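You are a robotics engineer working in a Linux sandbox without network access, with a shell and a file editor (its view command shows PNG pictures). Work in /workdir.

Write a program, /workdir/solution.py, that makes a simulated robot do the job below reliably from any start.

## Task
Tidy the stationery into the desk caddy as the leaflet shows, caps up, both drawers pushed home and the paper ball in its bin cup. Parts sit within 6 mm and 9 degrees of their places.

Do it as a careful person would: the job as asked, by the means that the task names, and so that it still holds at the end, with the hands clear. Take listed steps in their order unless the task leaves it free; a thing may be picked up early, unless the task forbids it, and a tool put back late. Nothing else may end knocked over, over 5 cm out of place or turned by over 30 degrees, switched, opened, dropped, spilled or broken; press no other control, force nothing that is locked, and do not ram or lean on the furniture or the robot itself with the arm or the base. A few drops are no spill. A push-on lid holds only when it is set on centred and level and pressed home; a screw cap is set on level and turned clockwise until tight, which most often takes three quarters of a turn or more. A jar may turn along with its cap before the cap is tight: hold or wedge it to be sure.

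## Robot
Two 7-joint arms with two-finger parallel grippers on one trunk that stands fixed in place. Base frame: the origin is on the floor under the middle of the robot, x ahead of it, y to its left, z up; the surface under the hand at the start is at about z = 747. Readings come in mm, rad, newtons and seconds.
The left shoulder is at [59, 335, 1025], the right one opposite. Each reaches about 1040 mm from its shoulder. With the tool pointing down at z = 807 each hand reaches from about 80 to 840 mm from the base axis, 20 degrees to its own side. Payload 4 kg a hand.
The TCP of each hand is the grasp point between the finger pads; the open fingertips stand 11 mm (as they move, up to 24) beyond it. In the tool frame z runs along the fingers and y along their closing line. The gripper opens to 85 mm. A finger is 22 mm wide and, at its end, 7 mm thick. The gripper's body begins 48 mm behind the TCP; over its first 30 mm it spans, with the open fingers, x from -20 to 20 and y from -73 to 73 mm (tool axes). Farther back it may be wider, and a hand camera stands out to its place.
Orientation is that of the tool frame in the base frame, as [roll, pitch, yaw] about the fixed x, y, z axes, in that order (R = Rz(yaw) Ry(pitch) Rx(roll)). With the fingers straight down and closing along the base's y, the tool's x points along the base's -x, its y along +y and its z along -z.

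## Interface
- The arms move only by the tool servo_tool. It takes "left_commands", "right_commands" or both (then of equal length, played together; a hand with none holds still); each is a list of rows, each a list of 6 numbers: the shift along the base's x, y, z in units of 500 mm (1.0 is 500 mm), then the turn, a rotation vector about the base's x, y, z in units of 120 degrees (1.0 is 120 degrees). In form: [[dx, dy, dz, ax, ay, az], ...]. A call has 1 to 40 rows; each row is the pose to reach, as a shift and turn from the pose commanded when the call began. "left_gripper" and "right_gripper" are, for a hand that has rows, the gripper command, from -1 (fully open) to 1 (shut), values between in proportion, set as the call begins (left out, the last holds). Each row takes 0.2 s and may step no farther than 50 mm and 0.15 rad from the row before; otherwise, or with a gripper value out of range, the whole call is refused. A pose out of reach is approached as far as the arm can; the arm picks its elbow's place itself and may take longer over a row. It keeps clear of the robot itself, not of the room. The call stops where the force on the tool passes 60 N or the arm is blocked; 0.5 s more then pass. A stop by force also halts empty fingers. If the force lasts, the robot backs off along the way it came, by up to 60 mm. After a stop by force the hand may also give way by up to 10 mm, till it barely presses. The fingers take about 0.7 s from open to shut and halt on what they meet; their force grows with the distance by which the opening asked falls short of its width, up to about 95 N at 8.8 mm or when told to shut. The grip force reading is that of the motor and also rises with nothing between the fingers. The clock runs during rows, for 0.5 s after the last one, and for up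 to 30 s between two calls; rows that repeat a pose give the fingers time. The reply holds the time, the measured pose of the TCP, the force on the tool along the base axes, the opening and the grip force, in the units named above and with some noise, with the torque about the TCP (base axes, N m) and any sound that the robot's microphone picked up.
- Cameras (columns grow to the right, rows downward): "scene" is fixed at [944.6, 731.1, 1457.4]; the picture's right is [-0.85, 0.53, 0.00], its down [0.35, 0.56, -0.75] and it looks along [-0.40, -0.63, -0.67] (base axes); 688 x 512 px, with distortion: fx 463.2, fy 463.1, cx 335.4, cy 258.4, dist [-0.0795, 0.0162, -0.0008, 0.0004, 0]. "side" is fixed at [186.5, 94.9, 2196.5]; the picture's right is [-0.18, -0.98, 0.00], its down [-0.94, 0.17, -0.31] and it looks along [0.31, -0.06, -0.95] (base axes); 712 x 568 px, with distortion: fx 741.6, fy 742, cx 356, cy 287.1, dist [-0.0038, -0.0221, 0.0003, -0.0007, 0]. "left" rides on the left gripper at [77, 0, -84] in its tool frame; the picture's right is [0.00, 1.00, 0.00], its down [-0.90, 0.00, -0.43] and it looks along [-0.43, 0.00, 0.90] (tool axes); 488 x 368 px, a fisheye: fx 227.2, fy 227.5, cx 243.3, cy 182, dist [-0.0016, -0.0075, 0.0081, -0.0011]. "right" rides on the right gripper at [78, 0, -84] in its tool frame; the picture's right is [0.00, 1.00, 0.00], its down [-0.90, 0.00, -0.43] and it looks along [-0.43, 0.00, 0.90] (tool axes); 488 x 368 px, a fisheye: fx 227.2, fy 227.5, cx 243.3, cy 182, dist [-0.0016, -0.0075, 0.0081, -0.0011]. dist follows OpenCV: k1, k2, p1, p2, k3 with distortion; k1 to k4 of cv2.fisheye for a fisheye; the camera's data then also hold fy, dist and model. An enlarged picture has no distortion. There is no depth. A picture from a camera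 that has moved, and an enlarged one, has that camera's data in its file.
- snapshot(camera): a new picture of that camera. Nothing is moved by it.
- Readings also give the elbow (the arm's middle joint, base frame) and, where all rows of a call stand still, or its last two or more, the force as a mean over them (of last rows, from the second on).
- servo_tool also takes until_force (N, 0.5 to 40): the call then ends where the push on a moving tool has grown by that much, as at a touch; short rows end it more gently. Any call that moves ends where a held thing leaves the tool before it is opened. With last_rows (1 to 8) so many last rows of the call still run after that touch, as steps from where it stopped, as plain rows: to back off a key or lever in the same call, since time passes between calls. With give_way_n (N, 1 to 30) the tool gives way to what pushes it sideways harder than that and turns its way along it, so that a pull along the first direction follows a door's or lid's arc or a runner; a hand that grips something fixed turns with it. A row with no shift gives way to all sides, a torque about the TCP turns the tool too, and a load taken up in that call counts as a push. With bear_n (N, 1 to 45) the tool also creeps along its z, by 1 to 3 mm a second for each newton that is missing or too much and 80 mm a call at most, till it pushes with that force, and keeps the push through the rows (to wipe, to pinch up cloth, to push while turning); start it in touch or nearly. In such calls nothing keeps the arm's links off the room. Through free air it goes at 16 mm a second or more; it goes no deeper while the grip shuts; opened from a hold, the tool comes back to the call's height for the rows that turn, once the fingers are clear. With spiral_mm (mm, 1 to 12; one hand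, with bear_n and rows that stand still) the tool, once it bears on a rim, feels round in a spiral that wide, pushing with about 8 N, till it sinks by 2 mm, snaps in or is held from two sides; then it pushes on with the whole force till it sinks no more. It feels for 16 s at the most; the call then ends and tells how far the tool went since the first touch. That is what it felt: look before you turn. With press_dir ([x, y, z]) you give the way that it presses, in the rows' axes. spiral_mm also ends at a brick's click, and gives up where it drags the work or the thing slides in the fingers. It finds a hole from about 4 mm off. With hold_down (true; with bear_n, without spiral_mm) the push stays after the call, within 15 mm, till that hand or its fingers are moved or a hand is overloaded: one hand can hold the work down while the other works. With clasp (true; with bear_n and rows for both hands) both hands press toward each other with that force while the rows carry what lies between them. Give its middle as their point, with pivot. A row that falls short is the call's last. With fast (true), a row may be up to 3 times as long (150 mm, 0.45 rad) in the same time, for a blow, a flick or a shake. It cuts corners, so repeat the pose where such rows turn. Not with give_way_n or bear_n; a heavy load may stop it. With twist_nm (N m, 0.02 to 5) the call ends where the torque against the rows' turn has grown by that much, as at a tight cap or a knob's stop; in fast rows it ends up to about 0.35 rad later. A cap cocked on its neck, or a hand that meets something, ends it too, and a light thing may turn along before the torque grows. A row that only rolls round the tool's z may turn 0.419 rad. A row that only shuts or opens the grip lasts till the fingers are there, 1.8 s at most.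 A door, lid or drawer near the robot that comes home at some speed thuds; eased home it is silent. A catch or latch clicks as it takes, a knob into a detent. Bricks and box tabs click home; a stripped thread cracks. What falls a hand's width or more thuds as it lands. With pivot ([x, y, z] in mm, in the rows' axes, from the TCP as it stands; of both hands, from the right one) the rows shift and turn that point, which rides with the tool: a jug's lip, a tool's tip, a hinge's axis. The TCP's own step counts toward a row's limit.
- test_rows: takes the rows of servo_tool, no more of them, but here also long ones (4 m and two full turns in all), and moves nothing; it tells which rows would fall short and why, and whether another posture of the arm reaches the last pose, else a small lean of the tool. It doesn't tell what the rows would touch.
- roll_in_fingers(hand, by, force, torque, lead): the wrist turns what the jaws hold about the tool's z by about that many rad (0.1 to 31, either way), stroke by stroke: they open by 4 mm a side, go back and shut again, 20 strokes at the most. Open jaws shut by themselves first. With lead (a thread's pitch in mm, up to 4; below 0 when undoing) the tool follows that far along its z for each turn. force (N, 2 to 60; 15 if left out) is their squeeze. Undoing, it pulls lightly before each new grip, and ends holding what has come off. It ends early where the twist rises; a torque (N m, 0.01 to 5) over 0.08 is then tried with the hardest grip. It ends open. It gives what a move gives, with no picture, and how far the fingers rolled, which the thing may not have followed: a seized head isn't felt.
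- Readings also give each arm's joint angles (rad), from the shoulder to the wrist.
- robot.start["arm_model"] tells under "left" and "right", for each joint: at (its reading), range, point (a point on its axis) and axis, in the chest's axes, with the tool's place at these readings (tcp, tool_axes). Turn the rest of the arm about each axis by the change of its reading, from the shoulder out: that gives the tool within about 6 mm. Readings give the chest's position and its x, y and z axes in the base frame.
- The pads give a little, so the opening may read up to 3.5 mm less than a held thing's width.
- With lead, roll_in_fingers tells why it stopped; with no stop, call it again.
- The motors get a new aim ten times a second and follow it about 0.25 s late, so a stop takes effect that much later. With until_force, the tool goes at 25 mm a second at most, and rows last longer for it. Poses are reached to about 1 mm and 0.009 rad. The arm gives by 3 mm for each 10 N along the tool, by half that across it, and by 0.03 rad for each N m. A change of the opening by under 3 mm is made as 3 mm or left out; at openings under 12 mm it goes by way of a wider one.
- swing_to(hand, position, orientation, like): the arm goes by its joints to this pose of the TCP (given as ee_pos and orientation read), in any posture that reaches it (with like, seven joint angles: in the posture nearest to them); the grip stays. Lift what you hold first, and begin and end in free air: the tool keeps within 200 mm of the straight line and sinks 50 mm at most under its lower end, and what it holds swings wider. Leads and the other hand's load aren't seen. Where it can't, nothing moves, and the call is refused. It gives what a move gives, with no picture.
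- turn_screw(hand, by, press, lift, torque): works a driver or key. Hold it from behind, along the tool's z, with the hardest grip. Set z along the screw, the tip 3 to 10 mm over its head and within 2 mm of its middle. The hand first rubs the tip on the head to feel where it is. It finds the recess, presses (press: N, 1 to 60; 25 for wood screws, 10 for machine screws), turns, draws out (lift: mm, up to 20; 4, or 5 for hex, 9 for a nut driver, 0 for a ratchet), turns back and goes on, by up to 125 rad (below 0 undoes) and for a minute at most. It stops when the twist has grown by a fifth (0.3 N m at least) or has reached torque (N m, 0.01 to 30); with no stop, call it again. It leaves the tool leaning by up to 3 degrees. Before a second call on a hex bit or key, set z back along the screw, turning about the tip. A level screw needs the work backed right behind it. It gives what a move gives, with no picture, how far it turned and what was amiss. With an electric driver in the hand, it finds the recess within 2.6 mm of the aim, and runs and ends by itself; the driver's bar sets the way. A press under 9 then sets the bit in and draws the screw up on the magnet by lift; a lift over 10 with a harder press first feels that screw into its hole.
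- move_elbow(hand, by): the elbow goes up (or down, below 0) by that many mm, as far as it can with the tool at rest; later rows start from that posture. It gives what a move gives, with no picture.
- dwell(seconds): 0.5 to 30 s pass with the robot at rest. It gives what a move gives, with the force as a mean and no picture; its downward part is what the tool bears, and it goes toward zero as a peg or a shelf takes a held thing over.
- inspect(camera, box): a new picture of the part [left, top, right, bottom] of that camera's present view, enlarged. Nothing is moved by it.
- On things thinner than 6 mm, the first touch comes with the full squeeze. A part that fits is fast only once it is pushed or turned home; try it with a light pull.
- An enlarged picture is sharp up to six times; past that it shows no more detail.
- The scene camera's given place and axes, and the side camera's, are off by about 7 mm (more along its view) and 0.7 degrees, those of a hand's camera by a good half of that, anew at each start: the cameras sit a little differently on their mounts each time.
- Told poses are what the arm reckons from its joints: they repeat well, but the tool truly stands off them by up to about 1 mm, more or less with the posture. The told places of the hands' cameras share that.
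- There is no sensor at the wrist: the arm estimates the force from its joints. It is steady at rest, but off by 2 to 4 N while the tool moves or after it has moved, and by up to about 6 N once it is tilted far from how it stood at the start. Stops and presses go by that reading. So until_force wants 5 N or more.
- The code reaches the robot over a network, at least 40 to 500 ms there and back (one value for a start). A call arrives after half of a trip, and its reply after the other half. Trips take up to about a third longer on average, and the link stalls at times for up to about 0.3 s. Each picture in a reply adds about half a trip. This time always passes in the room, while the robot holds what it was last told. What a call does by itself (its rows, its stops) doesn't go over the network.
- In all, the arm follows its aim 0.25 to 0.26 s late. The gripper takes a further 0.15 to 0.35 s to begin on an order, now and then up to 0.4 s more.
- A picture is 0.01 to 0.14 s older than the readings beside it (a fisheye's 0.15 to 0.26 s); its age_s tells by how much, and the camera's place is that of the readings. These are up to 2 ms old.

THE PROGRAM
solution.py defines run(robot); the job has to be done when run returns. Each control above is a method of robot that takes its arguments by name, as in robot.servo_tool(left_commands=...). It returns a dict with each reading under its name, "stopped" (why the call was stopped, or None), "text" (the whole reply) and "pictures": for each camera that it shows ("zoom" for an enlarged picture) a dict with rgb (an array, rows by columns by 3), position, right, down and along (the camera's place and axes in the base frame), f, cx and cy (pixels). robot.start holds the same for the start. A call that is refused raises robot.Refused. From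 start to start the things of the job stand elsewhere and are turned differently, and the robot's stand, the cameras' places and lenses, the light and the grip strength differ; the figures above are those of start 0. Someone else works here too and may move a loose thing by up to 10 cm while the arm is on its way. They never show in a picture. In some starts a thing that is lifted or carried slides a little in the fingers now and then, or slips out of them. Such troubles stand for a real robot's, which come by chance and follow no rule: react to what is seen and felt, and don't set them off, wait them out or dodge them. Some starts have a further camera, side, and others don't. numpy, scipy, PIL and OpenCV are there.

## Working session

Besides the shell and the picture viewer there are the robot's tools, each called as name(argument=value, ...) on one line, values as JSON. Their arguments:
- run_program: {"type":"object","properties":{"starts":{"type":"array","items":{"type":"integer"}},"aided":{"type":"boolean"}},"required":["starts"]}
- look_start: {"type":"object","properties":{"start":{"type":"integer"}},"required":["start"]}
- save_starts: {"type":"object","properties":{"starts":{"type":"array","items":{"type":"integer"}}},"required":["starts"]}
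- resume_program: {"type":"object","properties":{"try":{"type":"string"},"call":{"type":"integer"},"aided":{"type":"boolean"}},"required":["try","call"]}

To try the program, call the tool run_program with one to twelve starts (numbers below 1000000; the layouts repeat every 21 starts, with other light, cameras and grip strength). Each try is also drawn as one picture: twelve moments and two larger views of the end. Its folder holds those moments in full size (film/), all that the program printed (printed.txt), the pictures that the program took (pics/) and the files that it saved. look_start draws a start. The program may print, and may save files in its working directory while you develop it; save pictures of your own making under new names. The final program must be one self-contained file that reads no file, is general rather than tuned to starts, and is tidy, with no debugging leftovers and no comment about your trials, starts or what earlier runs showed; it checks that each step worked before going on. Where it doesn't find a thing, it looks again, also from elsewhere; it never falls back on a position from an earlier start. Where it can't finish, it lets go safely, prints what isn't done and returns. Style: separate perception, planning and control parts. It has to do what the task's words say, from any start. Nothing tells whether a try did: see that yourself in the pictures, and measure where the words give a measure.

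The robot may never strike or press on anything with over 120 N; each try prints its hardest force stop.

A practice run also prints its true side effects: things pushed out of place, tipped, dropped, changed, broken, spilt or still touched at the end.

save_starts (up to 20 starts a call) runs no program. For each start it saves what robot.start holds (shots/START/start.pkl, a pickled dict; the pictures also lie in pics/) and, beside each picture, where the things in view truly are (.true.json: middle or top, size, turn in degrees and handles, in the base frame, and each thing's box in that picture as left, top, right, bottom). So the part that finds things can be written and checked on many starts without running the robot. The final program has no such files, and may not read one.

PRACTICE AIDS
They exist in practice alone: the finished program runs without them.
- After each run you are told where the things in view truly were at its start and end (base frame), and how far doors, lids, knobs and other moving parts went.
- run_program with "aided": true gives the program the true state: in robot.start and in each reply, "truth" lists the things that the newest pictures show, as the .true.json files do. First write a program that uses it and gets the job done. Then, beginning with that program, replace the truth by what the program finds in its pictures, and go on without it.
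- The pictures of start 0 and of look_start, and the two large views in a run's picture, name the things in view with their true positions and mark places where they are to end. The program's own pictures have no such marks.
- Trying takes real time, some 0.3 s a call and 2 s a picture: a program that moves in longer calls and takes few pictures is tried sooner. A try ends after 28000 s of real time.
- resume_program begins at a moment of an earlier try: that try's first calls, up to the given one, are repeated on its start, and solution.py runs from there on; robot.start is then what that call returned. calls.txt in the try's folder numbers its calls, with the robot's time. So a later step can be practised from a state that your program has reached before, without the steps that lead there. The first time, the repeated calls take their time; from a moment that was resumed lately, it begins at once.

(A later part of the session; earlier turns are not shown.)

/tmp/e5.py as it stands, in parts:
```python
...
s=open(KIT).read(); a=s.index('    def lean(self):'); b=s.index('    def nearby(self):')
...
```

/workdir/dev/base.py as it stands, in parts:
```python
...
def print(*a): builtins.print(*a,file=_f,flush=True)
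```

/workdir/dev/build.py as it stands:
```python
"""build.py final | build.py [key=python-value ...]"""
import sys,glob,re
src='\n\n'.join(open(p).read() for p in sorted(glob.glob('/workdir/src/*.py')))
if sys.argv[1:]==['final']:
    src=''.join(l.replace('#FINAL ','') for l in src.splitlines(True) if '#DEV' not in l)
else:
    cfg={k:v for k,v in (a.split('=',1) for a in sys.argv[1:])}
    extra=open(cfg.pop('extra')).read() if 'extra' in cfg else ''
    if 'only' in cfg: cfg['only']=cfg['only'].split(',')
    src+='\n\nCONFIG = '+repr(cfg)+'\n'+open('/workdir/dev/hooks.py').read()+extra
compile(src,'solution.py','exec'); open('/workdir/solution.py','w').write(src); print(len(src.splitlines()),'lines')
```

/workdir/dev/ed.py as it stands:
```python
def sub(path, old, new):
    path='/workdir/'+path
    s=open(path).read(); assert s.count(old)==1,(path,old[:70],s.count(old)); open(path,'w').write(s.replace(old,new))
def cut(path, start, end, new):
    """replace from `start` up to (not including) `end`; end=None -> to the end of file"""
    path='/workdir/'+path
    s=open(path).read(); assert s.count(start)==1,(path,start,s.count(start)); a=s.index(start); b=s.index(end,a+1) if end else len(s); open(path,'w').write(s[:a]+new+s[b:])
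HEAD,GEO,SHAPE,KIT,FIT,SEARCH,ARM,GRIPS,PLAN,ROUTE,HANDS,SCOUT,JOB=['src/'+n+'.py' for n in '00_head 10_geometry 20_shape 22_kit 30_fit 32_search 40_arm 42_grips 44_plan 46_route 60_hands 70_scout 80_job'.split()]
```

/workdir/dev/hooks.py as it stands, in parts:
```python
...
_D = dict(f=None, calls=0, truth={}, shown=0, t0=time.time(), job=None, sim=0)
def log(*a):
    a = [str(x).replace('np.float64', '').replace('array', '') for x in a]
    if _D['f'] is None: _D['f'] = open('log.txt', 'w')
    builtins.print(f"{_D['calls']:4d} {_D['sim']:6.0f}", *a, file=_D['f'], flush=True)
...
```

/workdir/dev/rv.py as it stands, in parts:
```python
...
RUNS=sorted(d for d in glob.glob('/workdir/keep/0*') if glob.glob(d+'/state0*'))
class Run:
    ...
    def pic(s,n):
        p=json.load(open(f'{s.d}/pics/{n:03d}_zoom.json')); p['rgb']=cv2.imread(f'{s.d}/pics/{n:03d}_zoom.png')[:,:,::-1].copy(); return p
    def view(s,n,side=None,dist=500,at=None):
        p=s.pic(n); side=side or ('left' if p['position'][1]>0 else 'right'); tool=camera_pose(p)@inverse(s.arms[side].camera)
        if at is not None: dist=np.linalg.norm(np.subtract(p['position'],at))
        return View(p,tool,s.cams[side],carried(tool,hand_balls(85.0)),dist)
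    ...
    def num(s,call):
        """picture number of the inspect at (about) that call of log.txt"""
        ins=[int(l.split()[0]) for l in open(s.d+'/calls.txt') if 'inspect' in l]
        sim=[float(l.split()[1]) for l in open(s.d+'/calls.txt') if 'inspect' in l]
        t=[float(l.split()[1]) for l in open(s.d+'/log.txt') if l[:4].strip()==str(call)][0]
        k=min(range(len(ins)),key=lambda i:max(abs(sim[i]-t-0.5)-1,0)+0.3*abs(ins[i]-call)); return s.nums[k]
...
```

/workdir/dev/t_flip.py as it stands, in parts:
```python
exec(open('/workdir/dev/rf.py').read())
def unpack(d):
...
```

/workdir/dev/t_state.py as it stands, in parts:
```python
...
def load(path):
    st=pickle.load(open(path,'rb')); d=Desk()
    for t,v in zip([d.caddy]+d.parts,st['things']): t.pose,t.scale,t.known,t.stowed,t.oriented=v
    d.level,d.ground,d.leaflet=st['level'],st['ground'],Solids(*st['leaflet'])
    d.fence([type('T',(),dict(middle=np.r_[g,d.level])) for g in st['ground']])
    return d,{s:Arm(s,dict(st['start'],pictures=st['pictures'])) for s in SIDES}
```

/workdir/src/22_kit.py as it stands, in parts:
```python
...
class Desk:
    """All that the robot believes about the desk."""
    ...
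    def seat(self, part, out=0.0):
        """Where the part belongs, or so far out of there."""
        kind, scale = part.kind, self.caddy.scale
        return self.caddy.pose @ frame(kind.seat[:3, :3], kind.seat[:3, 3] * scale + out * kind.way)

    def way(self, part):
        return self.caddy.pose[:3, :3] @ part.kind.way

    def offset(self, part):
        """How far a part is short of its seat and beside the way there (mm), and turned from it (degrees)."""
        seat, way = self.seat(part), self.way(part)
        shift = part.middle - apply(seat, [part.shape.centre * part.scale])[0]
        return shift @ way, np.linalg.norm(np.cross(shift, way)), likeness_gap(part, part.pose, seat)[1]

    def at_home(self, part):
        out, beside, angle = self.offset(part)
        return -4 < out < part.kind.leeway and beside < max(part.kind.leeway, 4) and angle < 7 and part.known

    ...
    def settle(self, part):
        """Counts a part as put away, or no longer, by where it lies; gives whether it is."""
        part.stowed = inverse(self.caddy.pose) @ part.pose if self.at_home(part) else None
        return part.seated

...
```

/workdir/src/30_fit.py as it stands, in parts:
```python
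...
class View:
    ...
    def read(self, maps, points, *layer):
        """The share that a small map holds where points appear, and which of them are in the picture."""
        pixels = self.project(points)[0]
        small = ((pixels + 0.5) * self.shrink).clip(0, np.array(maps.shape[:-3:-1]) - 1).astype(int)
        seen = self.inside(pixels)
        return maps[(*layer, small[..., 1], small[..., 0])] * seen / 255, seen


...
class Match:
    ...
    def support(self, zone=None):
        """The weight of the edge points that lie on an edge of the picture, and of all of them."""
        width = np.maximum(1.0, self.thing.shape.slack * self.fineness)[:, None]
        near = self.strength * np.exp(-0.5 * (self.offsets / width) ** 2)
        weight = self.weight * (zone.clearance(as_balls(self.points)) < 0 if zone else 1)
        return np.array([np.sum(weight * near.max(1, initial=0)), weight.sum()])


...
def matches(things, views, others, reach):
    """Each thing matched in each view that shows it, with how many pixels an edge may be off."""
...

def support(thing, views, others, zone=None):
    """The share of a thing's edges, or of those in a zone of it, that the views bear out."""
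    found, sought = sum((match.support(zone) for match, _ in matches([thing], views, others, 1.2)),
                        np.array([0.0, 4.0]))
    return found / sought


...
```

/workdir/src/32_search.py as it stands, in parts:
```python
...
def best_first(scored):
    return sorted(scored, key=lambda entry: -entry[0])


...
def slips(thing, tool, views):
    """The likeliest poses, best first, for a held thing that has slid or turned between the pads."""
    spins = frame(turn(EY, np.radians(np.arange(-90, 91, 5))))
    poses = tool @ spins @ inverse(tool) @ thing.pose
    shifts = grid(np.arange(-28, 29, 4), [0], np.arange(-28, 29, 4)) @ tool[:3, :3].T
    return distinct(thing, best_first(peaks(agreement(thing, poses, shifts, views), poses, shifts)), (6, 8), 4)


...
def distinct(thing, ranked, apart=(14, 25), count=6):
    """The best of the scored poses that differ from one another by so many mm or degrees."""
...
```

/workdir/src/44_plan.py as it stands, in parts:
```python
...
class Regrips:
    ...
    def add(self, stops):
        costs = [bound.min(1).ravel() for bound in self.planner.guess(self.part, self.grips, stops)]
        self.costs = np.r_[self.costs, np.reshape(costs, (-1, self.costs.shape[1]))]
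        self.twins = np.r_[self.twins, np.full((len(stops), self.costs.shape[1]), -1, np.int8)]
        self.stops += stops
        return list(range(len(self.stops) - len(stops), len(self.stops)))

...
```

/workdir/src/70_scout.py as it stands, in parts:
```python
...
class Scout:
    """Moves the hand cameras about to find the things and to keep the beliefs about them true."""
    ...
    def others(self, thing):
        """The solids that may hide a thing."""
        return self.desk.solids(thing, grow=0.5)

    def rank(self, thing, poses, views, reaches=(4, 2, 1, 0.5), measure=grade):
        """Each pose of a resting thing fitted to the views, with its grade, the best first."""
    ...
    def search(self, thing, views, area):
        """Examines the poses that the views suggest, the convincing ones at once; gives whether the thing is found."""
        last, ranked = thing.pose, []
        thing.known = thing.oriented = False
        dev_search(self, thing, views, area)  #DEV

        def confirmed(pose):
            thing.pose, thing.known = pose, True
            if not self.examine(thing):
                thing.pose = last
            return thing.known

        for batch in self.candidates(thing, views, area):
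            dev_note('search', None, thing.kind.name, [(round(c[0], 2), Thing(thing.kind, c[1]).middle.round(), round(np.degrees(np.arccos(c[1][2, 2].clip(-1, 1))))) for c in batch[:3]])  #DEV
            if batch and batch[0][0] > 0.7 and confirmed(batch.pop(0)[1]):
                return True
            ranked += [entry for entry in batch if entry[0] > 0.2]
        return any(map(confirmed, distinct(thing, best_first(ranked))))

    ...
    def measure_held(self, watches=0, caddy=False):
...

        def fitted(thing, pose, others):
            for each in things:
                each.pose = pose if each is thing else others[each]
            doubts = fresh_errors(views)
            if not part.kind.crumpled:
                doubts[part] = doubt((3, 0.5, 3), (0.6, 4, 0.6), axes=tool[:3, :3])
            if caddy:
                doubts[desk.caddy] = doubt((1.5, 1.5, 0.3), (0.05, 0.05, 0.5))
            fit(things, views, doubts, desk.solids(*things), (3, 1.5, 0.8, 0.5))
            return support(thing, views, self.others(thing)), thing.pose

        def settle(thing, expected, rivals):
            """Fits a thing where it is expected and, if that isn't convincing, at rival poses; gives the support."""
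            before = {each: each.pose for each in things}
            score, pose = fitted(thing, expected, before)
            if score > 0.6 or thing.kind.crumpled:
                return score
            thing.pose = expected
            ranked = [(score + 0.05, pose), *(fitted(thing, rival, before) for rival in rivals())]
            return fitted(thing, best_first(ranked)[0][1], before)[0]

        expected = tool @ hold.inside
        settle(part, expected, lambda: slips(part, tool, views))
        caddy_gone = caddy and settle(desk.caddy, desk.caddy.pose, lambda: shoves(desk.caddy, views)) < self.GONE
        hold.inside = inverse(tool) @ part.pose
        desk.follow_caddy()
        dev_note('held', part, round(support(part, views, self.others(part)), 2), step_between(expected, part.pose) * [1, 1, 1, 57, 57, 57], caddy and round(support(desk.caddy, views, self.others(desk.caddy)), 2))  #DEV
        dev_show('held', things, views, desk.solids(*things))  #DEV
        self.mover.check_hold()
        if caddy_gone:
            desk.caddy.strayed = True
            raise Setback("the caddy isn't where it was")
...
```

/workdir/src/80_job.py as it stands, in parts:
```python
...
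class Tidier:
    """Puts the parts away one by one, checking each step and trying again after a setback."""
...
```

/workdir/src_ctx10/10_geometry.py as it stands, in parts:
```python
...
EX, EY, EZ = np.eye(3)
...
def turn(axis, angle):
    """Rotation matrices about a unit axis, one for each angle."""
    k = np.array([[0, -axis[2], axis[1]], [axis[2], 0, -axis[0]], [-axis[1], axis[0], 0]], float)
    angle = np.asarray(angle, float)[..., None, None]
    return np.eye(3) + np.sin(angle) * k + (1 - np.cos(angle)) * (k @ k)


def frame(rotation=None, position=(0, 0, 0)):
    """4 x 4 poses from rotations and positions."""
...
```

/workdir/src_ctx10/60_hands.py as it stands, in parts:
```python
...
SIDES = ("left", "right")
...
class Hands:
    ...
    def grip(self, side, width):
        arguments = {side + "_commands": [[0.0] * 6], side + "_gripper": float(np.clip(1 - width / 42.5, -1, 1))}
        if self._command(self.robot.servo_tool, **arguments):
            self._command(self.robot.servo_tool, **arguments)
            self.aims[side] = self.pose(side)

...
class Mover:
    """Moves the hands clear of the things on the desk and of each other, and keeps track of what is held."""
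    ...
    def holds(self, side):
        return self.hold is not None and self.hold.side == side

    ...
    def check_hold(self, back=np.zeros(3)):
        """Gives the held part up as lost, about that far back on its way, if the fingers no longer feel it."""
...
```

View /workdir/runs/047_start178/v0303_held.jpg

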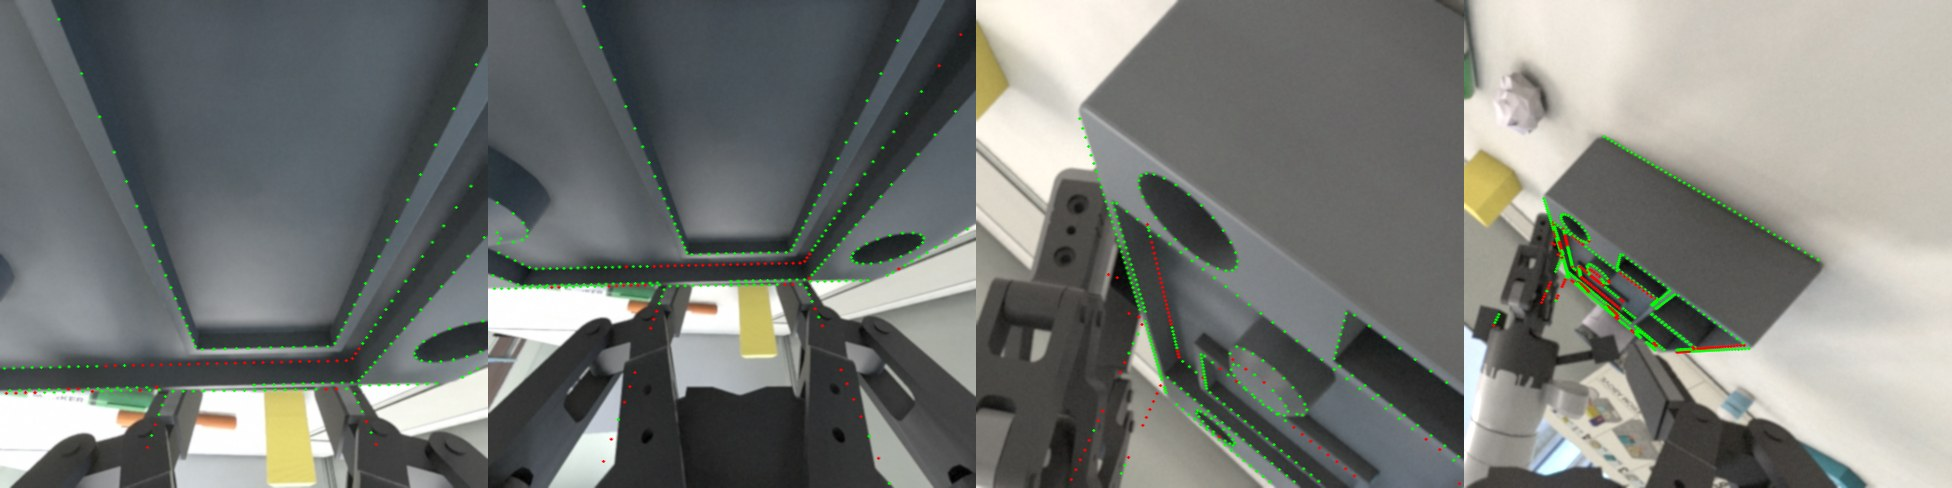

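```bash
cd /workdir; awk '$1>=815 && $1<=900' runs/047_start178/log.txt | grep -av ' swing\| glance\|search' | cut -c1-210 | head -30; sed -n '/^def slips/,/^def common_points/p' src/32_search.py; grep -n "^def " src/32_search.py; cat dev/rv.py
```

```text
 826   1758 examine black drawer False [(0.77), (0.46), (0.46), (0.38), (0.21), (0.2)] 0 | err [ 0.31 -0.16  0.19] dyaw 0 tilt 0
 826   1758 belied  black drawer 0.78 0.61 
 833   1765    line  r 1 [0. 0. 0.] [ 707.3 -152.5  922.9] F [1.4, -1.5, 1.3] w 0.0 49.0 0.0 
 835   1770    line  r 8 [ -0.13  -0.02 -39.86] [ 790.  -199.3  797.2] F [0.2, 0.1, 1.7] w 0.0 48.5  
 836   1773    line  r 13 [-25.13  42.47  -0.07] [ 765.3 -156.1  797.1] F [0.5, -0.4, 0.4] w 0.0 49.1  
 837   1775    line  r 7 [-2.61  4.09 -0.01] [ 762.5 -153.7  797.1] F [0.8, -1.1, 0.3] w 0.0 48.9  
 838   1776    line  r 2 [  7.68 -12.52   0.02] [ 770.4 -165.3  797.3] F [1.0, 1.5, 0.7] w 0.0 49.2  
 839   1778    line  r 3 [ 0.12  0.06 40.13] [ 770.2 -165.6  837.5] F [0.3, 0.3, 0.0] w 0.0 48.4  
 851   1800 drawer black drawer [0.5 0.3 0.4] 0.74 | err [-0.59 -1.08  1.  ] dyaw -0 tilt 0
 851   1800 DONE black drawer [0.5 0.3 0.4] | err [-0.59 -1.08  1.  ] dyaw -0 tilt 0
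 851   1800 CHECKPOINT staple box rt 2085 cpu 759
 859   1814 examine staple box False [(0.84)] 0 | err [ 0.44 -0.11  0.01] dyaw 180 tilt 0
 859   1814 belied  staple box 0.84 0.57 
 862   1814 plan staple box 1.9 l45/w33@[687. 291. 794.] > l45/w33@[724. -72. 839.]out0 rt 2101
 863   1818    line  l 1 [0. 0. 0.] [623.2 318.2 904.2] F [0.2, 1.8, 1.2] w 43.7 0.0 43.5 
 870   1836    line  l 14 [ 38.18   6.78 -38.35] [686.9 290.8 794.3] F [2.3, 0.8, 3.0] w 43.7 0.1  
 871   1837    line  l 1 [0. 0. 0.] [687.  291.  794.1] F [2.1, 0.6, 2.5] w 33.7 3.3 33.0 
 872   1838 squeeze  staple box 0.2 0.5 2.9 
 873   1840    line  l 5 [ 0.11  0.15 45.02] [687.  290.5 839.1] F [-0.8, 3.0, 2.6] w 33.7 3.1  
 875   1842 held staple box 0.88 [ 0.27 -0.12 -0.1   0.18 -0.55 -0.1 ] False | err [0.41 0.26 0.35] dyaw 180 tilt 0
 875   1842 plan staple box 0.6 l45/w33@[724. -72. 839.]out0 rt 2120
 880   1851    line  l 3 [ -0.12   0.07 -10.04] [724.1 -71.4 857.7] F [3.9, 0.0, 0.5] w 33.7 3.3  
 888   1862 held staple box 0.8 [-0.38  0.59  0.81  0.57  0.35 -0.11] 0.76 | err [0.39 0.31 0.65] dyaw 180 tilt 1
 889   1865    line  l 3 [  0.25  -0.45 -11.24] [725.1 -72.4 847.4] F [2.2, 0.5, 2.8] w 33.7 3.6  
 894   1866 held staple box 0.8 [-0.12  0.15 -0.34  0.15 -0.1   0.06] 0.77 | err [0.33 0.24 1.1 ] dyaw 179 tilt 0
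 894   1866 miss  3.2 [ 0.47 -0.02  7.92  0.3  -0.01 -0.14] 
 895   1870    line  l 6 [-0.01  0.08 -7.54] [724.2 -72.4 839.4] F [3.2, 1.2, 1.8] w 33.7 3.1  
 900   1872 held staple box 0.79 [ 0.61  0.17  0.29  0.37 -0.7   0.01] 0.77 | err [-0.08  0.35  1.39] dyaw 180 tilt 0
 900   1872 miss  -4.5 [ 0.18  0.25  0.19  0.66 -0.72 -0.11] 
 900   1872 entered  -4.5 
def slips(thing, tool, views):
    """The likeliest poses, best first, for a held thing that has slid or turned between the pads."""
    spins = frame(turn(EY, np.radians(np.arange(-90, 91, 5))))
    poses = tool @ spins @ inverse(tool) @ thing.pose
    shifts = grid(np.arange(-28, 29, 4), [0], np.arange(-28, 29, 4)) @ tool[:3, :3].T
    return distinct(thing, best_first(peaks(agreement(thing, poses, shifts, views), poses, shifts)), (6, 8), 4)


def shoves(thing, views):
    """The likeliest poses, best first, for a resting thing that has shifted or turned a little."""
    poses = thing.turned(turn(EZ, np.radians(np.arange(-20, 21, 5))))
    shifts = grid(np.arange(-24, 25, 3), np.arange(-24, 25, 3), [0])
    return distinct(thing, best_first(peaks(agreement(thing, poses, shifts, views), poses, shifts)), (6, 8), 3)


def best_views(point, views, others, count=3):
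    """The views that show a point nearest to their middle."""
    showing = [view for view in views if view.shows(point[None], others)[0]]
    return sorted(showing, key=lambda view: np.abs(view.project(point)[0] - view.size / 2).max())[:count]


def likeness_gap(thing, poses, other):
    """How far poses (..., 4, 4) of a thing are from another one (mm, degrees), turns that look alike aside."""
    middle = [thing.shape.centre * thing.scale]
    distance = np.linalg.norm(apply(poses, middle) - apply(other, middle), axis=(-2, -1))
    if thing.kind.turns == ROUND:
        cosine = poses[..., :3, 2] @ other[:3, 2]
    else:
        traces = np.einsum("...ij,tij->...t", poses[..., :3, :3], (other @ thing.kind.twins)[:, :3, :3])
        cosine = (traces.max(-1) - 1) / 2
    return distance, np.degrees(np.arccos(np.clip(cosine, -1, 1)))


def distinct(thing, ranked, apart=(14, 25), count=6):
    """The best of the scored poses that differ from one another by so many mm or degrees."""
    poses, kept = np.array([pose for score, pose in ranked if score >= 0.5 * ranked[0][0]]), []
    while len(poses) and len(kept) < count:
        kept.append(poses[0])
        distances, angles = likeness_gap(thing, poses, poses[0])
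        poses = poses[(distances > apart[0]) | (angles > apart[1])]
    return kept


LEAFLET_WIDTH = 435.0


def common_points(views):
1:def agreement(thing, poses, shifts, views):
29:def promising(thing, spots, views, others):
43:def sightings(thing, views, others, low, high, level, ups):
60:def haunts(thing, views, others, room, low, high, count):
82:def tumbles(thing, views, others, room, low, high):
107:def cells(spots, size):
113:def best_first(scored):
117:def peaks(scores, poses, shifts):
123:def slips(thing, tool, views):
131:def shoves(thing, views):
138:def best_views(point, views, others, count=3):
144:def likeness_gap(thing, poses, other):
156:def distinct(thing, ranked, apart=(14, 25), count=6):
169:def common_points(views):
187:def find_leaflet(views, level):
"""views rebuilt from a run's pics"""
exec(open('/workdir/dev/sv.py').read())
import json,re,os
RUNS=sorted(d for d in glob.glob('/workdir/keep/0*') if glob.glob(d+'/state0*'))
class Run:
    def __init__(s,d):
        s.d=d=glob.glob('/workdir/keep/'+os.path.basename(d)+'*')[0]; s.n=int(d.split('start')[1]); s.st=st=pickle.load(open(sorted(glob.glob(d+'/state*'))[0],'rb'))
        s.cams={h:Camera(h) for h in SIDES}
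        for h,c in s.cams.items(): c.pose,c.white=st['cams'][h]
        s.nums=sorted(int(os.path.basename(f).split('_')[0]) for f in glob.glob(d+'/pics/*_zoom.png'))
        s.leaflet=Solids(*st['leaflet']); s.level=st['level']; s.scale=st['things'][0][1]
        s.arms={h:Arm(h,dict(st['start'],pictures=st['pictures'])) for h in SIDES}
        T=[]
        for f in glob.glob(f'/workdir/shots/{s.n%21}/pics/*.true.json'):
            j=json.load(open(f)); j=j if isinstance(j,list) else j['things']
            T+=[t for t in j if not any(u['name']==t['name'] and u['centre']==t['centre'] for u in T)]
        s.true,s.Z,s.s=true_things(T)
    def pic(s,n):
        p=json.load(open(f'{s.d}/pics/{n:03d}_zoom.json')); p['rgb']=cv2.imread(f'{s.d}/pics/{n:03d}_zoom.png')[:,:,::-1].copy(); return p
    def view(s,n,side=None,dist=500,at=None):
        p=s.pic(n); side=side or ('left' if p['position'][1]>0 else 'right'); tool=camera_pose(p)@inverse(s.arms[side].camera)
        if at is not None: dist=np.linalg.norm(np.subtract(p['position'],at))
        return View(p,tool,s.cams[side],carried(tool,hand_balls(85.0)),dist)
    def tiles(s): return [s.view(n,SIDES[i>=6]) for i,n in enumerate(s.nums[:12])]
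    def num(s,call):
        """picture number of the inspect at (about) that call of log.txt"""
        ins=[int(l.split()[0]) for l in open(s.d+'/calls.txt') if 'inspect' in l]
        sim=[float(l.split()[1]) for l in open(s.d+'/calls.txt') if 'inspect' in l]
        t=[float(l.split()[1]) for l in open(s.d+'/log.txt') if l[:4].strip()==str(call)][0]
        k=min(range(len(ins)),key=lambda i:max(abs(sim[i]-t-0.5)-1,0)+0.3*abs(ins[i]-call)); return s.nums[k]
def examined(R, names, things=None):
    """(call, true thing, last two views) of the first examine of each named part"""
    pos={}; done=set()
    for l in open(R.d+'/log.txt'):
        m=re.search(r'swing (\w) \[(.*?)\]',l) or re.search(r'line  (\w) \d+ \[.*?\] \[(.*?)\]',l)
        if m: pos[m[1]]=np.array(m[2].split(),float)
        m=re.match(r' *(\d+) +\d+ examine (.*?) (True|False)',l)
        if not m or m[2] in done or m[2] not in R.true or not any(n in m[2] for n in names): continue
        done.add(m[2]); t=R.true[m[2]]; k=R.nums.index(R.num(int(m[1]))); views=[]
        for n in R.nums[k-1:k+1]:
            c=[R.view(n,s,at=t.middle) for s in SIDES]; p=np.array(R.pic(n)['position'])
            dd=[abs(np.linalg.norm(pos[s[0]]-p)-114) for s in SIDES]
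            views.append(c[int(np.argmin(dd))] if min(dd)<4 else c)
        if isinstance(views[1],list): continue
        if isinstance(views[0],list): views[0]=views[0][SIDES.index(views[1].camera.side)]
        for v in views: v.error=Unknown()
        yield int(m[1]),t,views
```

```bash
cd /workdir; cat > dev/t_bay.py <<'E'
"""grades of lane guesses when the seat is empty / filled"""
import sys; sel=sys.argv[1:]; sys.argv=sys.argv[:1]
exec(open('/workdir/dev/rf.py').read())
E=[];F=[]
for d in RUNS[int(sel[0])::2]:
    if int(os.path.basename(d)[:3]) not in (25,26,31,35,36,37,47): continue
    try:
        R=Run(d)
        if not R.nums: continue
        states=[pickle.load(open(f,'rb')) for f in sorted(glob.glob(d+'/state*'))]; pos={}
        for l in open(d+'/log.txt',errors='replace'):
            m=re.search(r'swing (\w) \[(.*?)\]',l) or re.search(r'line  (\w) \d+ \[.*?\] \[(.*?)\]',l)
            if m: pos[m[1]]=np.array(m[2].split(),float)
            m=re.match(r' *(\d+) +\d+ DONE (grey|black) drawer',l)
            if not m: continue
            st=[s for s in states if s['calls']==int(m[1])]
            if not st: continue
            D=Desk(); D.level=R.level
            for t,v in zip([D.caddy]+D.parts,st[0]['things']): t.pose,t.scale,t.known,t.stowed,t.oriented=v
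            t=D.parts[1]; S=Scout(None,None,D); k=R.nums.index(R.num(int(m[1]))); views=[]
            for n in R.nums[k-3:k+1]:
                p=np.array(R.pic(n)['position']); dd=[abs(np.linalg.norm(pos[s[0]]-p)-114) for s in SIDES]
                if min(dd)<4: views.append(R.view(n,SIDES[int(np.argmin(dd))],at=D.seat(t)[:3,3]))
            if len(views)<2: continue
            g,p=S.rank(t,[D.seat(t,o) for o in (0,7,14,21)],views)[0]; t.pose=p
            (E if m[2]=='grey' else F).append((round(g,2),round(D.offset(t)[0])))
    except Exception as e: print(d,repr(e))
print('empty',sorted(E)[::-1][:12],len(E)); print('filled',sorted(F)[:12],len(F))
E
for i in 0 1; do OMP_NUM_THREADS=1 python3 dev/t_bay.py $i 2>&1 | sed 's/np.float64//g' > /tmp/b$i.txt & done; wait; cat /tmp/b0.txt /tmp/b1.txt
```

```text
empty [((0.55), 7), ((0.5), -4), ((0.42), 11), ((0.42), 8), ((0.36), 7), ((0.35), 9), ((0.3), 20), ((0.3), 13), ((0.3), 9), ((0.22), 4), ((0.18), 5), ((0.17), 5)] 20
filled [((0.37), 0), ((0.44), 1), ((0.49), 8), ((0.57), 0), ((0.57), 2), ((0.58), 1), ((0.6), 2), ((0.6), 8), ((0.63), 10), ((0.67), 0), ((0.68), 0), ((0.76), 0)] 20
empty [((0.51), -4), ((0.38), 12), ((0.37), 10), ((0.36), 10), ((0.34), 23), ((0.3), 11), ((0.24), 7), ((0.23), 5), ((0.22), 5), ((0.15), 5), ((0.1), 6), ((0.08), 14)] 17
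filled [((0.46), 1), ((0.56), 7), ((0.6), 1), ((0.65), 0), ((0.68), 0), ((0.7), 0), ((0.71), 1), ((0.71), 10), ((0.72), -1), ((0.72), 9), ((0.72), 10), ((0.78), 0)] 19
```

```bash
cd /workdir; python3 - <<'E'
import re,glob,numpy as np
n=0;bad=[];low=[]
for f in sorted(glob.glob('/workdir/keep/0*/log.txt')):
    if int(f.split('/')[-2][:3])<25: continue
    for l in open(f,errors='replace'):
        m=re.search(r'(\d+) +\d+ held (.*?) ([\d.]+) \[(.*?)\] (\S+) \| err \[(.*?)\]',l)
        if not m: continue
        n+=1; e=np.linalg.norm(np.array(m[6].split(),float)); s=np.array(m[4].split(),float)
        if e>5 and 'ball' not in m[2]: bad.append((f.split('/')[-2],m[1],m[2],m[3],np.linalg.norm(s[:3]).round(),np.linalg.norm(s[3:]).round(),e.round()))
        elif np.linalg.norm(s[:3])>5 or np.linalg.norm(s[3:])>7: low.append((m[2],float(m[3])))
print(n); [print(*b) for b in bad]; print(sorted(low,key=lambda x:x[1])[:20],len(low))
E
```

```text
3539
025_start73 12369 paste stick 0.79 25.0 1.0 11.0
025_start73 12380 paste stick 0.47 26.0 0.0 15.0
026_start81 829 paste stick 0.7 22.0 10.0 12.0
027_start84 1265 punch 0.66 6.0 5.0 5.0
031_start86 976 stapler 0.58 15.0 5.0 15.0
031_start87 220 grey drawer 0.7 2.0 1.0 17.0
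031_start87 233 grey drawer 0.69 14.0 22.0 18.0
031_start87 244 grey drawer 0.62 1.0 1.0 18.0
031_start87 260 grey drawer 0.66 2.0 0.0 17.0
031_start87 274 grey drawer 0.66 9.0 15.0 17.0
031_start87 283 grey drawer 0.67 10.0 15.0 18.0
031_start87 295 grey drawer 0.65 1.0 1.0 16.0
031_start87 310 grey drawer 0.72 2.0 0.0 17.0
031_start87 321 grey drawer 0.67 10.0 16.0 17.0
031_start87 330 grey drawer 0.69 10.0 16.0 17.0
031_start87 352 grey drawer 0.63 4.0 4.0 17.0
031_start87 363 grey drawer 0.65 1.0 0.0 17.0
031_start87 377 grey drawer 0.72 1.0 0.0 17.0
031_start87 388 grey drawer 0.66 9.0 14.0 17.0
031_start87 397 grey drawer 0.67 9.0 16.0 17.0
031_start87 407 grey drawer 0.72 1.0 1.0 18.0
031_start87 421 grey drawer 0.7 1.0 0.0 18.0
031_start87 432 grey drawer 0.67 10.0 15.0 18.0
031_start87 441 grey drawer 0.69 10.0 17.0 17.0
031_start87 451 grey drawer 0.71 1.0 1.0 18.0
031_start87 471 grey drawer 0.69 1.0 0.0 18.0
031_start87 482 grey drawer 0.65 10.0 16.0 18.0
031_start87 491 grey drawer 0.67 9.0 16.0 18.0
031_start87 501 grey drawer 0.73 0.0 1.0 17.0
031_start87 516 grey drawer 0.69 1.0 0.0 18.0
031_start87 527 grey drawer 0.66 10.0 16.0 18.0
031_start87 536 grey drawer 0.68 8.0 14.0 18.0
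031_start87 546 grey drawer 0.7 1.0 1.0 17.0
031_start87 560 grey drawer 0.68 1.0 0.0 18.0
031_start87 571 grey drawer 0.66 10.0 16.0 17.0
031_start87 596 grey drawer 0.67 7.0 14.0 17.0
031_start87 611 grey drawer 0.62 1.0 1.0 18.0
031_start87 626 grey drawer 0.69 1.0 0.0 18.0
031_start87 642 grey drawer 0.65 10.0 15.0 17.0
031_start87 651 grey drawer 0.67 9.0 16.0 17.0
031_start87 666 grey drawer 0.62 0.0 0.0 17.0
031_start87 681 grey drawer 0.68 1.0 0.0 17.0
031_start87 697 grey drawer 0.65 10.0 17.0 17.0
031_start87 706 grey drawer 0.68 9.0 15.0 17.0
031_start87 721 grey drawer 0.6 0.0 1.0 19.0
031_start87 757 grey drawer 0.67 0.0 1.0 18.0
031_start87 768 grey drawer 0.61 3.0 1.0 17.0
031_start87 1577 stapler 0.4 45.0 33.0 14.0
035_start107 252 black drawer 0.57 6.0 1.0 6.0
044_start126 337 punch 0.31 36.0 28.0 37.0
044_start126 432 punch 0.52 1.0 1.0 5.0
044_start126 891 stapler 0.45 44.0 45.0 5.0
044_start128 303 punch 0.72 1.0 0.0 46.0
044_start128 313 punch 0.67 0.0 1.0 95.0
044_start128 333 punch 0.78 1.0 1.0 95.0
044_start128 343 punch 0.73 1.0 0.0 78.0
044_start128 382 punch 0.74 1.0 0.0 76.0
044_start128 394 punch 0.76 1.0 1.0 96.0
044_start128 419 punch 0.69 3.0 3.0 93.0
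044_start128 434 punch 0.66 3.0 4.0 375.0
044_start128 440 punch 0.69 1.0 0.0 368.0
044_start128 446 punch 0.67 0.0 0.0 366.0
044_start128 453 punch 0.64 1.0 1.0 359.0
044_start131 715 paste stick 0.67 11.0 4.0 9.0
044_start131 732 paste stick 0.61 6.0 4.0 5.0
045_start133 804 stapler 0.5 13.0 12.0 13.0
045_start133 814 stapler 0.31 3.0 1.0 14.0
047_start178 303 black drawer 0.53 85.0 71.0 72.0
047_start178 1207 correction fluid 0.68 6.0 3.0 5.0
047_start179 652 paste stick 0.72 29.0 15.0 17.0
[('punch', 0.39), ('paper ball', 0.48), ('paper ball', 0.54), ('paper ball', 0.55), ('paper ball', 0.56), ('orange marker', 0.56), ('orange marker', 0.57), ('punch', 0.58), ('paper ball', 0.58), ('paper ball', 0.59), ('orange marker', 0.59), ('paper ball', 0.6), ('orange marker', 0.6), ('orange marker', 0.6), ('paper ball', 0.61), ('orange marker', 0.61), ('punch', 0.63), ('paper ball', 0.63), ('black drawer', 0.65), ('paste stick', 0.66)] 54
```

```bash
cd /workdir; awk '$1>=625 && $1<=695' runs/047_start179/log.txt | grep -av ' swing\| glance\|search' | cut -c1-190 | head -40;  awk '$1>=785 && $1<=835' keep/045_start133/log.txt | grep -av ' swing\| glance\|search' | cut -c1-190 | head -30
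```

```text
 626   1080 examine memo block True [(0.9)] 0 | err [-0.04  0.33  0.44] dyaw -180 tilt 0
 626   1080 DONE memo block [-0.5  0.5  0.3] | err [-0.04  0.33  0.44] dyaw -180 tilt 0
 626   1080 CHECKPOINT paste stick rt 1069 cpu 127
 627   1082    line  r 1 [-0.17 -0.35  9.47] [491.7 122.2 899.3] F [0.9, -1.3, -1.3] w 44.9 0.1  
 635   1096 examine paste stick True [(0.78)] 0 | err [-0.27 -0.32 -0.76] dyaw -143 tilt 0
 635   1096 belied  paste stick 0.77 0.65 
 639   1096 plan paste stick 1.1 r45/w25@[ 744. -229.  853.] > r45/w25@[562. 118. 860.]out0 rt 1085
 640   1100    line  r 1 [0. 0. 0.] [ 730.8 -280.6  952.7] F [-1.3, -2.8, 0.2] w 34.7 0.1 35.3 
 647   1116    line  r 14 [ 37.16  -7.43 -38.19] [ 742.8 -228.5  853.2] F [1.1, -1.1, -1.0] w 34.7 0.1  
 648   1117    line  r 1 [0. 0. 0.] [ 742.8 -228.7  853. ] F [1.0, -1.4, -0.7] w 25.4 18.6 23.3 
 649   1118 squeeze  paste stick 0.1 2 17.9 
 650   1120    line  r 5 [ 0.1  -0.26 44.87] [ 742.6 -228.5  898.4] F [0.0, -0.9, -1.4] w 25.4 18.5  
 652   1122 held paste stick 0.72 [ 27.06  -5.32  -8.07  -2.68 -15.18   0.07] False | err [13.79 -2.93 -9.76] dyaw -142 tilt 0
 652   1122 plan paste stick 0.2 r30/w25@[564. 115. 876.]out0 rt 1101
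 655   1128    line  r 5 [  0.09  -0.04 -20.05] [562.8 114.7 965.9] F [0.4, -1.9, -0.8] w 25.4 17.9  
 660   1129 held paste stick 0.73 [-22.76  -4.33  16.11  -2.9   14.91  -0.11] 0.76 | err [-0.23 -0.05  0.73] dyaw -141 tilt 15
 660   1129 plan paste stick 0.3 r45/w25@[562. 118. 859.]out0 rt 1114
 663   1137    line  r 5 [ -0.03  -0.15 -20.21] [561.  118.  948.1] F [0.2, -1.7, -0.3] w 25.4 18.4  
 668   1138 held paste stick 0.75 [ 0.19  0.44  0.68  0.06 -0.1  -0.  ] 0.68 | err [-0.25  0.18  0.82] dyaw -143 tilt 0
 669   1144    line  r 11 [  0.01  -0.   -41.18] [561.3 117.7 908.2] F [0.6, -0.7, -0.8] w 25.4 18.5  
 674   1146 held paste stick 0.74 [ 0.3  -0.37 -0.66 -0.52 -0.11  0.  ] 0.65 | err [ 0.27 -0.05  1.26] dyaw -143 tilt 0
 674   1146 miss  3.0 [ 0.51 -0.47 49.4  -0.38 -0.26  0.06] 
 675   1150    line  r 7 [-0.15 -0.36 -9.5 ] [561.7 117.6 898.7] F [0.2, -1.3, -1.3] w 25.4 18.2  
 680   1151 held paste stick 0.69 [-0.33  0.2  -0.51  0.17  0.09  0.  ] 0.64 | err [0.14 0.12 1.16] dyaw -143 tilt 1
 680   1151 miss  -7.1 [ 0.03  0.14 39.36  0.17  0.18 -0.05] 
 680   1151 entered  -7.1 
 681   1155    line  r 9 [  0.01   0.17 -35.12] [561.2 117.9 864.2] F [0.4, -0.2, -1.0] w 25.4 18.4  
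 682   1157    line  r 5 [ 0.05 -0.06 -4.77] [561.3 117.6 859.2] F [0.5, -0.8, -0.9] w 25.4 19.0  
 687   1158 held paste stick 0.73 [ 1.    0.01 -0.08 -0.22 -0.42  0.  ] 0.66 | err [0.39 0.35 0.58] dyaw -143 tilt 1
 687   1158 miss  -46.6 [ 0.73 -0.03 -0.19  0.05 -0.17  0.02] 
 688   1162    line  r 1 [0. 0. 0.] [561.5 117.6 857.9] F [0.4, -1.7, -0.6] w 35.5 0.0 35.3 
 689   1164    line  r 7 [-38.41   2.93  38.08] [522.4 120.8 897.2] F [0.4, -1.0, -0.3] w 35.5 0.1  
 694   1170 examine paste stick True [(0.69)] 0 | err [-0.72 -0.67 -0.09] dyaw -137 tilt 0
 694   1170 belied  paste stick 0.65 0.66 
 694   1170 DONE paste stick [-0.9  1.2  0.2] | err [-0.72 -0.67 -0.09] dyaw -137 tilt 0
 694   1170 CHECKPOINT correction fluid rt 1163 cpu 134
 788   1232 examine stapler False [(0.67), (0.41), (0.4), (0.37), (0.35), (0.31)] 0 | err [ 0.02  0.22 -0.5 ] dyaw -0 tilt 0
 788   1232 belied  stapler 0.67 0.41 
 788   1232 plan stapler 4.2 r45/w20@[433. 313. 770.] > r45/w20@[447.  49. 786.] > l15/w20@[434.  71. 835.] > l15/w20@[639.  84. 841.]out0 rt 1046
 789   1236    line  r 1 [0. 0. 0.] [507.5 206.1 843.9] F [-2.7, -0.5, -2.7] w 30.0 0.0 30.0 
 796   1254    line  r 2 [ 0.08  0.1  -9.8 ] [400.7 291.2 808.9] F [-1.6, 3.0, 1.0] w 30.0 0.0  
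 799   1259    line  r 14 [ 32.12  21.09 -38.94] [432.5 312.6 769.7] F [-1.9, 1.5, 0.7] w 30.0 0.1  
 800   1260    line  r 1 [0. 0. 0.] [432.6 312.7 769.8] F [-2.0, 1.5, 0.8] w 20.5 18.1 18.0 
 801   1261 squeeze  stapler 0.5 2 18.9 
 802   1263    line  r 5 [-0.01  0.11 45.03] [432.7 312.2 815.2] F [-1.9, 2.5, -0.3] w 20.5 18.4  
 804   1264 held stapler 0.5 [-1.04 -0.79 13.14 -6.31  9.73  0.01] False | err [ 1.24 -0.05 12.8 ] dyaw 180 tilt 0
 804   1264 plan stapler 3.6 r33/w20@[441.  59. 787.] > l15/w20@[434.  71. 835.] > l15/w20@[639.  84. 841.]out0 rt 1066
 814   1285 held stapler 0.31 [-0.11  0.11  2.57 -0.37 -0.31 -0.21] False | err [  5.66 -11.87   3.48] dyaw 167 tilt 79
 815   1289    line  r 11 [  0.2   -0.07 -43.58] [440.9  59.3 788.9] F [-2.4, 1.2, 0.5] w 20.5 18.6  
 816   1290    line  r 5 [-0.05  0.03 -4.57] [441.5  59.8 788.8] F [-3.3, 0.1, 7.3] w 20.5 18.1  
 817   1292    line  r 5 [-0.77 -0.4  -4.62] [441.5  59.7 788.7] F [-1.6, 0.0, 1.2] w 20.5 18.1  stopped in row 5 (right hand): the force on the tool changed by as much as was asked; the com
 818   1294    line  r 1 [0. 0. 0.] [441.6  59.5 788.7] F [-1.3, -0.1, 0.2] w 30.0 0.0 30.0 
 819   1296    line  r 7 [ 15.71 -26.62  45.64] [458.   33.2 834.1] F [-1.2, 1.2, -1.2] w 30.0 0.0  
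 819   1296 plan stapler 0.6 l15/w20@[435.  71. 839.] > l15/w20@[639.  84. 841.]out0 rt 1093
 820   1297    line  l 1 [0. 0. 0.] [451.  211.  874.6] F [1.2, 2.7, 0.0] w 30.4 0.1 30.0 
 821   1298    line  r 4 [ 0.25  0.39 49.53] [457.7  33.8 884. ] F [-1.5, -1.6, -1.6] w 30.0 0.1  
 828   1311 SETBACK stapler the stapler isn't where it was | err [ 1.78 -3.71  5.19] dyaw -13 tilt 90
 828   1311 PRINT Setback: the stapler isn't where it was
 833   1318 examine stapler True [(0.58)] 89 | err [-0.12 -2.44  5.76] dyaw 134 tilt 90
 833   1318 belied  stapler 0.41 0.77 
```

View /workdir/runs/047_start179/v0652_held.jpg

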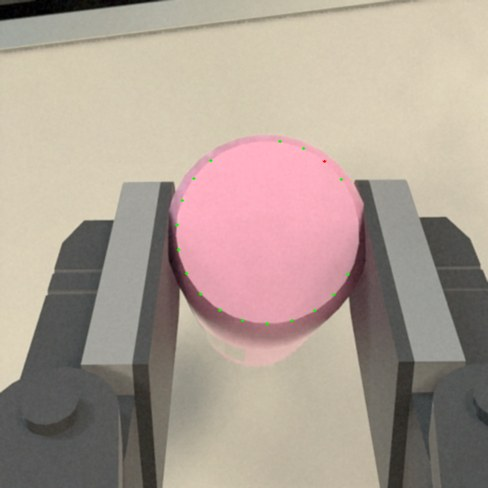

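```bash
cd /workdir; cat > /tmp/e.py <<'E'
exec(open('/workdir/dev/ed.py').read())
sub(FIT,'''def support(thing, views, others, zone=None):
    """The share of a thing's edges, or of those in a zone of it, that the views bear out."""
    found, sought = sum((match.support(zone) for match, _ in matches([thing], views, others, 1.2)),
                        np.array([0.0, 4.0]))
''','''def support(thing, views, others, zone=None, prior=(0, 4)):
    """The share of a thing's edges, or of those in a zone of it, that the views bear out.

    The counts of edge points found and sought begin at `prior`, so that a few points alone don't decide.
    """
    found, sought = sum((match.support(zone) for match, _ in matches([thing], views, others, 1.2)), np.array(prior))
''')
sub(SCOUT,'def fitted(thing, pose, others):','def fitted(thing, pose, others, credit=0):')
sub(SCOUT,'return support(thing, views, self.others(thing)), thing.pose','return support(thing, views, self.others(thing), prior=(credit, 14)), thing.pose')
sub(SCOUT,'score, pose = fitted(thing, expected, before)','score, pose = fitted(thing, expected, before, 9)')
sub(SCOUT,'''        expected = tool @ hold.inside
        settle(part, expected, lambda: slips(part, tool, views))''','''        expected = tool @ hold.inside
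        play = 15 if caddy and desk.offset(part)[0] < part.kind.depth * part.scale - 20 else 90
        settle(part, expected, lambda: slips(part, tool, views, play))''')
sub(SEARCH,'''def slips(thing, tool, views):
    """The likeliest poses, best first, for a held thing that has slid or turned between the pads."""
    spins = frame(turn(EY, np.radians(np.arange(-90, 91, 5))))''','''def slips(thing, tool, views, play):
    """The likeliest poses, best first, for a held thing that has slid, or turned by up to `play` degrees."""
    spins = frame(turn(EY, np.radians(np.arange(-play, play + 1, 5))))''')
sub(SCOUT,'''        return any(map(confirmed, distinct(thing, best_first(ranked))))''','''        entered = [pose for score, pose in self.rank(thing, self.desk.entries(thing), views)[:1] if score > 0.2]
        return any(map(confirmed, entered + distinct(thing, best_first(ranked))))''')
sub(KIT,'''    def at_home(self, part):''','''    def entries(self, thing):
        """The poses on the way into its seat at which a thing may have stuck, if it was last known on that way."""
        if thing is self.caddy or self.offset(thing)[1] > 20:
            return []
        return [self.seat(thing, out) for out in np.arange(0, thing.kind.depth, 7)]

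    def at_home(self, part):''')
E
python3 /tmp/e.py; grep -n "support(" src/*.py dev/hooks.py | cut -c1-140; cat dev/x_drop.py
```

```text
src/30_fit.py:250:    def support(self, zone=None):
src/30_fit.py:314:def support(thing, views, others, zone=None, prior=(0, 4)):
src/30_fit.py:319:    found, sought = sum((match.support(zone) for match, _ in matches([thing], views, others, 1.2)), np.array(prior))
src/30_fit.py:338:    edges = support(thing, views, others)
src/30_fit.py:340:        edges *= 0.7 + 0.5 * support(thing, views, others, thing.shape.telltale)
src/30_fit.py:361:        ranked.append((np.mean(sorted(support(caddy, [view], others) for view in views)[:4]), state()))
src/70_scout.py:272:            return support(thing, views, self.others(thing), prior=(credit, 14)), thing.pose
src/70_scout.py:290:        dev_note('held', part, round(support(part, views, self.others(part)), 2), step_between(expected, part.pose) * [1
src/70_scout.py:308:        dev_note('drawer', drawer, np.round(desk.offset(drawer), 1), round(support(drawer, views, self.others(drawer)), 

# practice only: let parts fall over the caddy to try the recovery
_R = dict(rng=None, dropped=set(), chosen={})
Tidier.TRIES, Tidier.ROUNDS, Tidier.PATIENCE = 5, 1, 3400.0
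_old_move = Mover._move
def _drop_move(self, move, side, *a):
    stopped = _old_move(self, move, side, *a)
    if _R['rng'] is None: _R['rng'] = np.random.default_rng(int(_D['start']['pictures']['left']['rgb'].sum()))
    rng = _R['rng']
    if self.holds(side):
        part = self.hold.part
        want = _R['chosen'].setdefault(part, rng.random() < (0.15 if part.kind.slides else 0.55))
        local = apply(inverse(self.desk.caddy.pose), [part.middle])[0]
        over = -110 < local[0] < 180 and -130 < local[1] < 90
        if want and over and part not in _R['dropped'] and rng.random() < 0.6:
            _R['dropped'].add(part)
            log('DROP', part.kind.name, local.round(), 'bottom', round(part.solids().bounds()[0][2] - self.desk.level))
            self.hands.grip(side, self.hold.width + 12)
            self.check_hold()
    return stopped
Mover._move = _drop_move
```

```bash
cd /workdir; cat > /tmp/e.py <<'E'
exec(open('/workdir/dev/ed.py').read())
sub(KIT,'''if it was last known on that way."""
        if thing is self.caddy or self.offset(thing)[1] > 20:
            return []
        return [self.seat(thing, out) for out in np.arange(0, thing.kind.depth, 7)]
''','''if it was lost on that way."""
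        if thing.strayed and thing is not self.caddy:
            short, beside, _ = self.offset(thing)
            if short < thing.kind.depth + 25 and beside < 15:
                return [self.seat(thing, out) for out in np.arange(0, thing.kind.depth, 7)]
        return []
''')
E
python3 /tmp/e.py; cat > dev/x_bay.py <<'E'
# practice only: let go of parts while they are being led in, to try the recovery
_R = dict(rng=None, dropped=set(), at={})
Tidier.TRIES, Tidier.ROUNDS, Tidier.PATIENCE = 5, 2, 3800.0
_old_move = Mover._move
def _drop_move(self, move, side, *a):
    stopped = _old_move(self, move, side, *a)
    if _R['rng'] is None: _R['rng'] = np.random.default_rng(int(_D['start']['pictures']['left']['rgb'].sum()))
    if self.holds(side):
        part = self.hold.part
        at = _R['at'].setdefault(part, _R['rng'].choice([18, 5, -4, -25]))
        out, beside, angle = self.desk.offset(part)
        if beside < 4 and out - part.kind.depth * part.scale < at and part not in _R['dropped']:
            _R['dropped'].add(part)
            log('DROP', part.kind.name, round(out - part.kind.depth * part.scale))
            self.hands.grip(side, self.hold.width + 8)
            self.check_hold()
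    return stopped
Mover._move = _drop_move
E
python3 dev/build.py extra=dev/x_bay.py
```

```text
3105 lines
```

```bash
cd /workdir; ls runs | tail -8; tail -18 solution.py
```

```text
045_start134
045_start135
046_start134
047_start178
047_start179
047_start180
047_start181
047_start182
# practice only: let go of parts while they are being led in, to try the recovery
_R = dict(rng=None, dropped=set(), at={})
Tidier.TRIES, Tidier.ROUNDS, Tidier.PATIENCE = 5, 2, 3800.0
_old_move = Mover._move
def _drop_move(self, move, side, *a):
    stopped = _old_move(self, move, side, *a)
    if _R['rng'] is None: _R['rng'] = np.random.default_rng(int(_D['start']['pictures']['left']['rgb'].sum()))
    if self.holds(side):
        part = self.hold.part
        at = _R['at'].setdefault(part, _R['rng'].choice([18, 5, -4, -25]))
        out, beside, angle = self.desk.offset(part)
        if beside < 4 and out - part.kind.depth * part.scale < at and part not in _R['dropped']:
            _R['dropped'].add(part)
            log('DROP', part.kind.name, round(out - part.kind.depth * part.scale))
            self.hands.grip(side, self.hold.width + 8)
            self.check_hold()
    return stopped
Mover._move = _drop_move
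```

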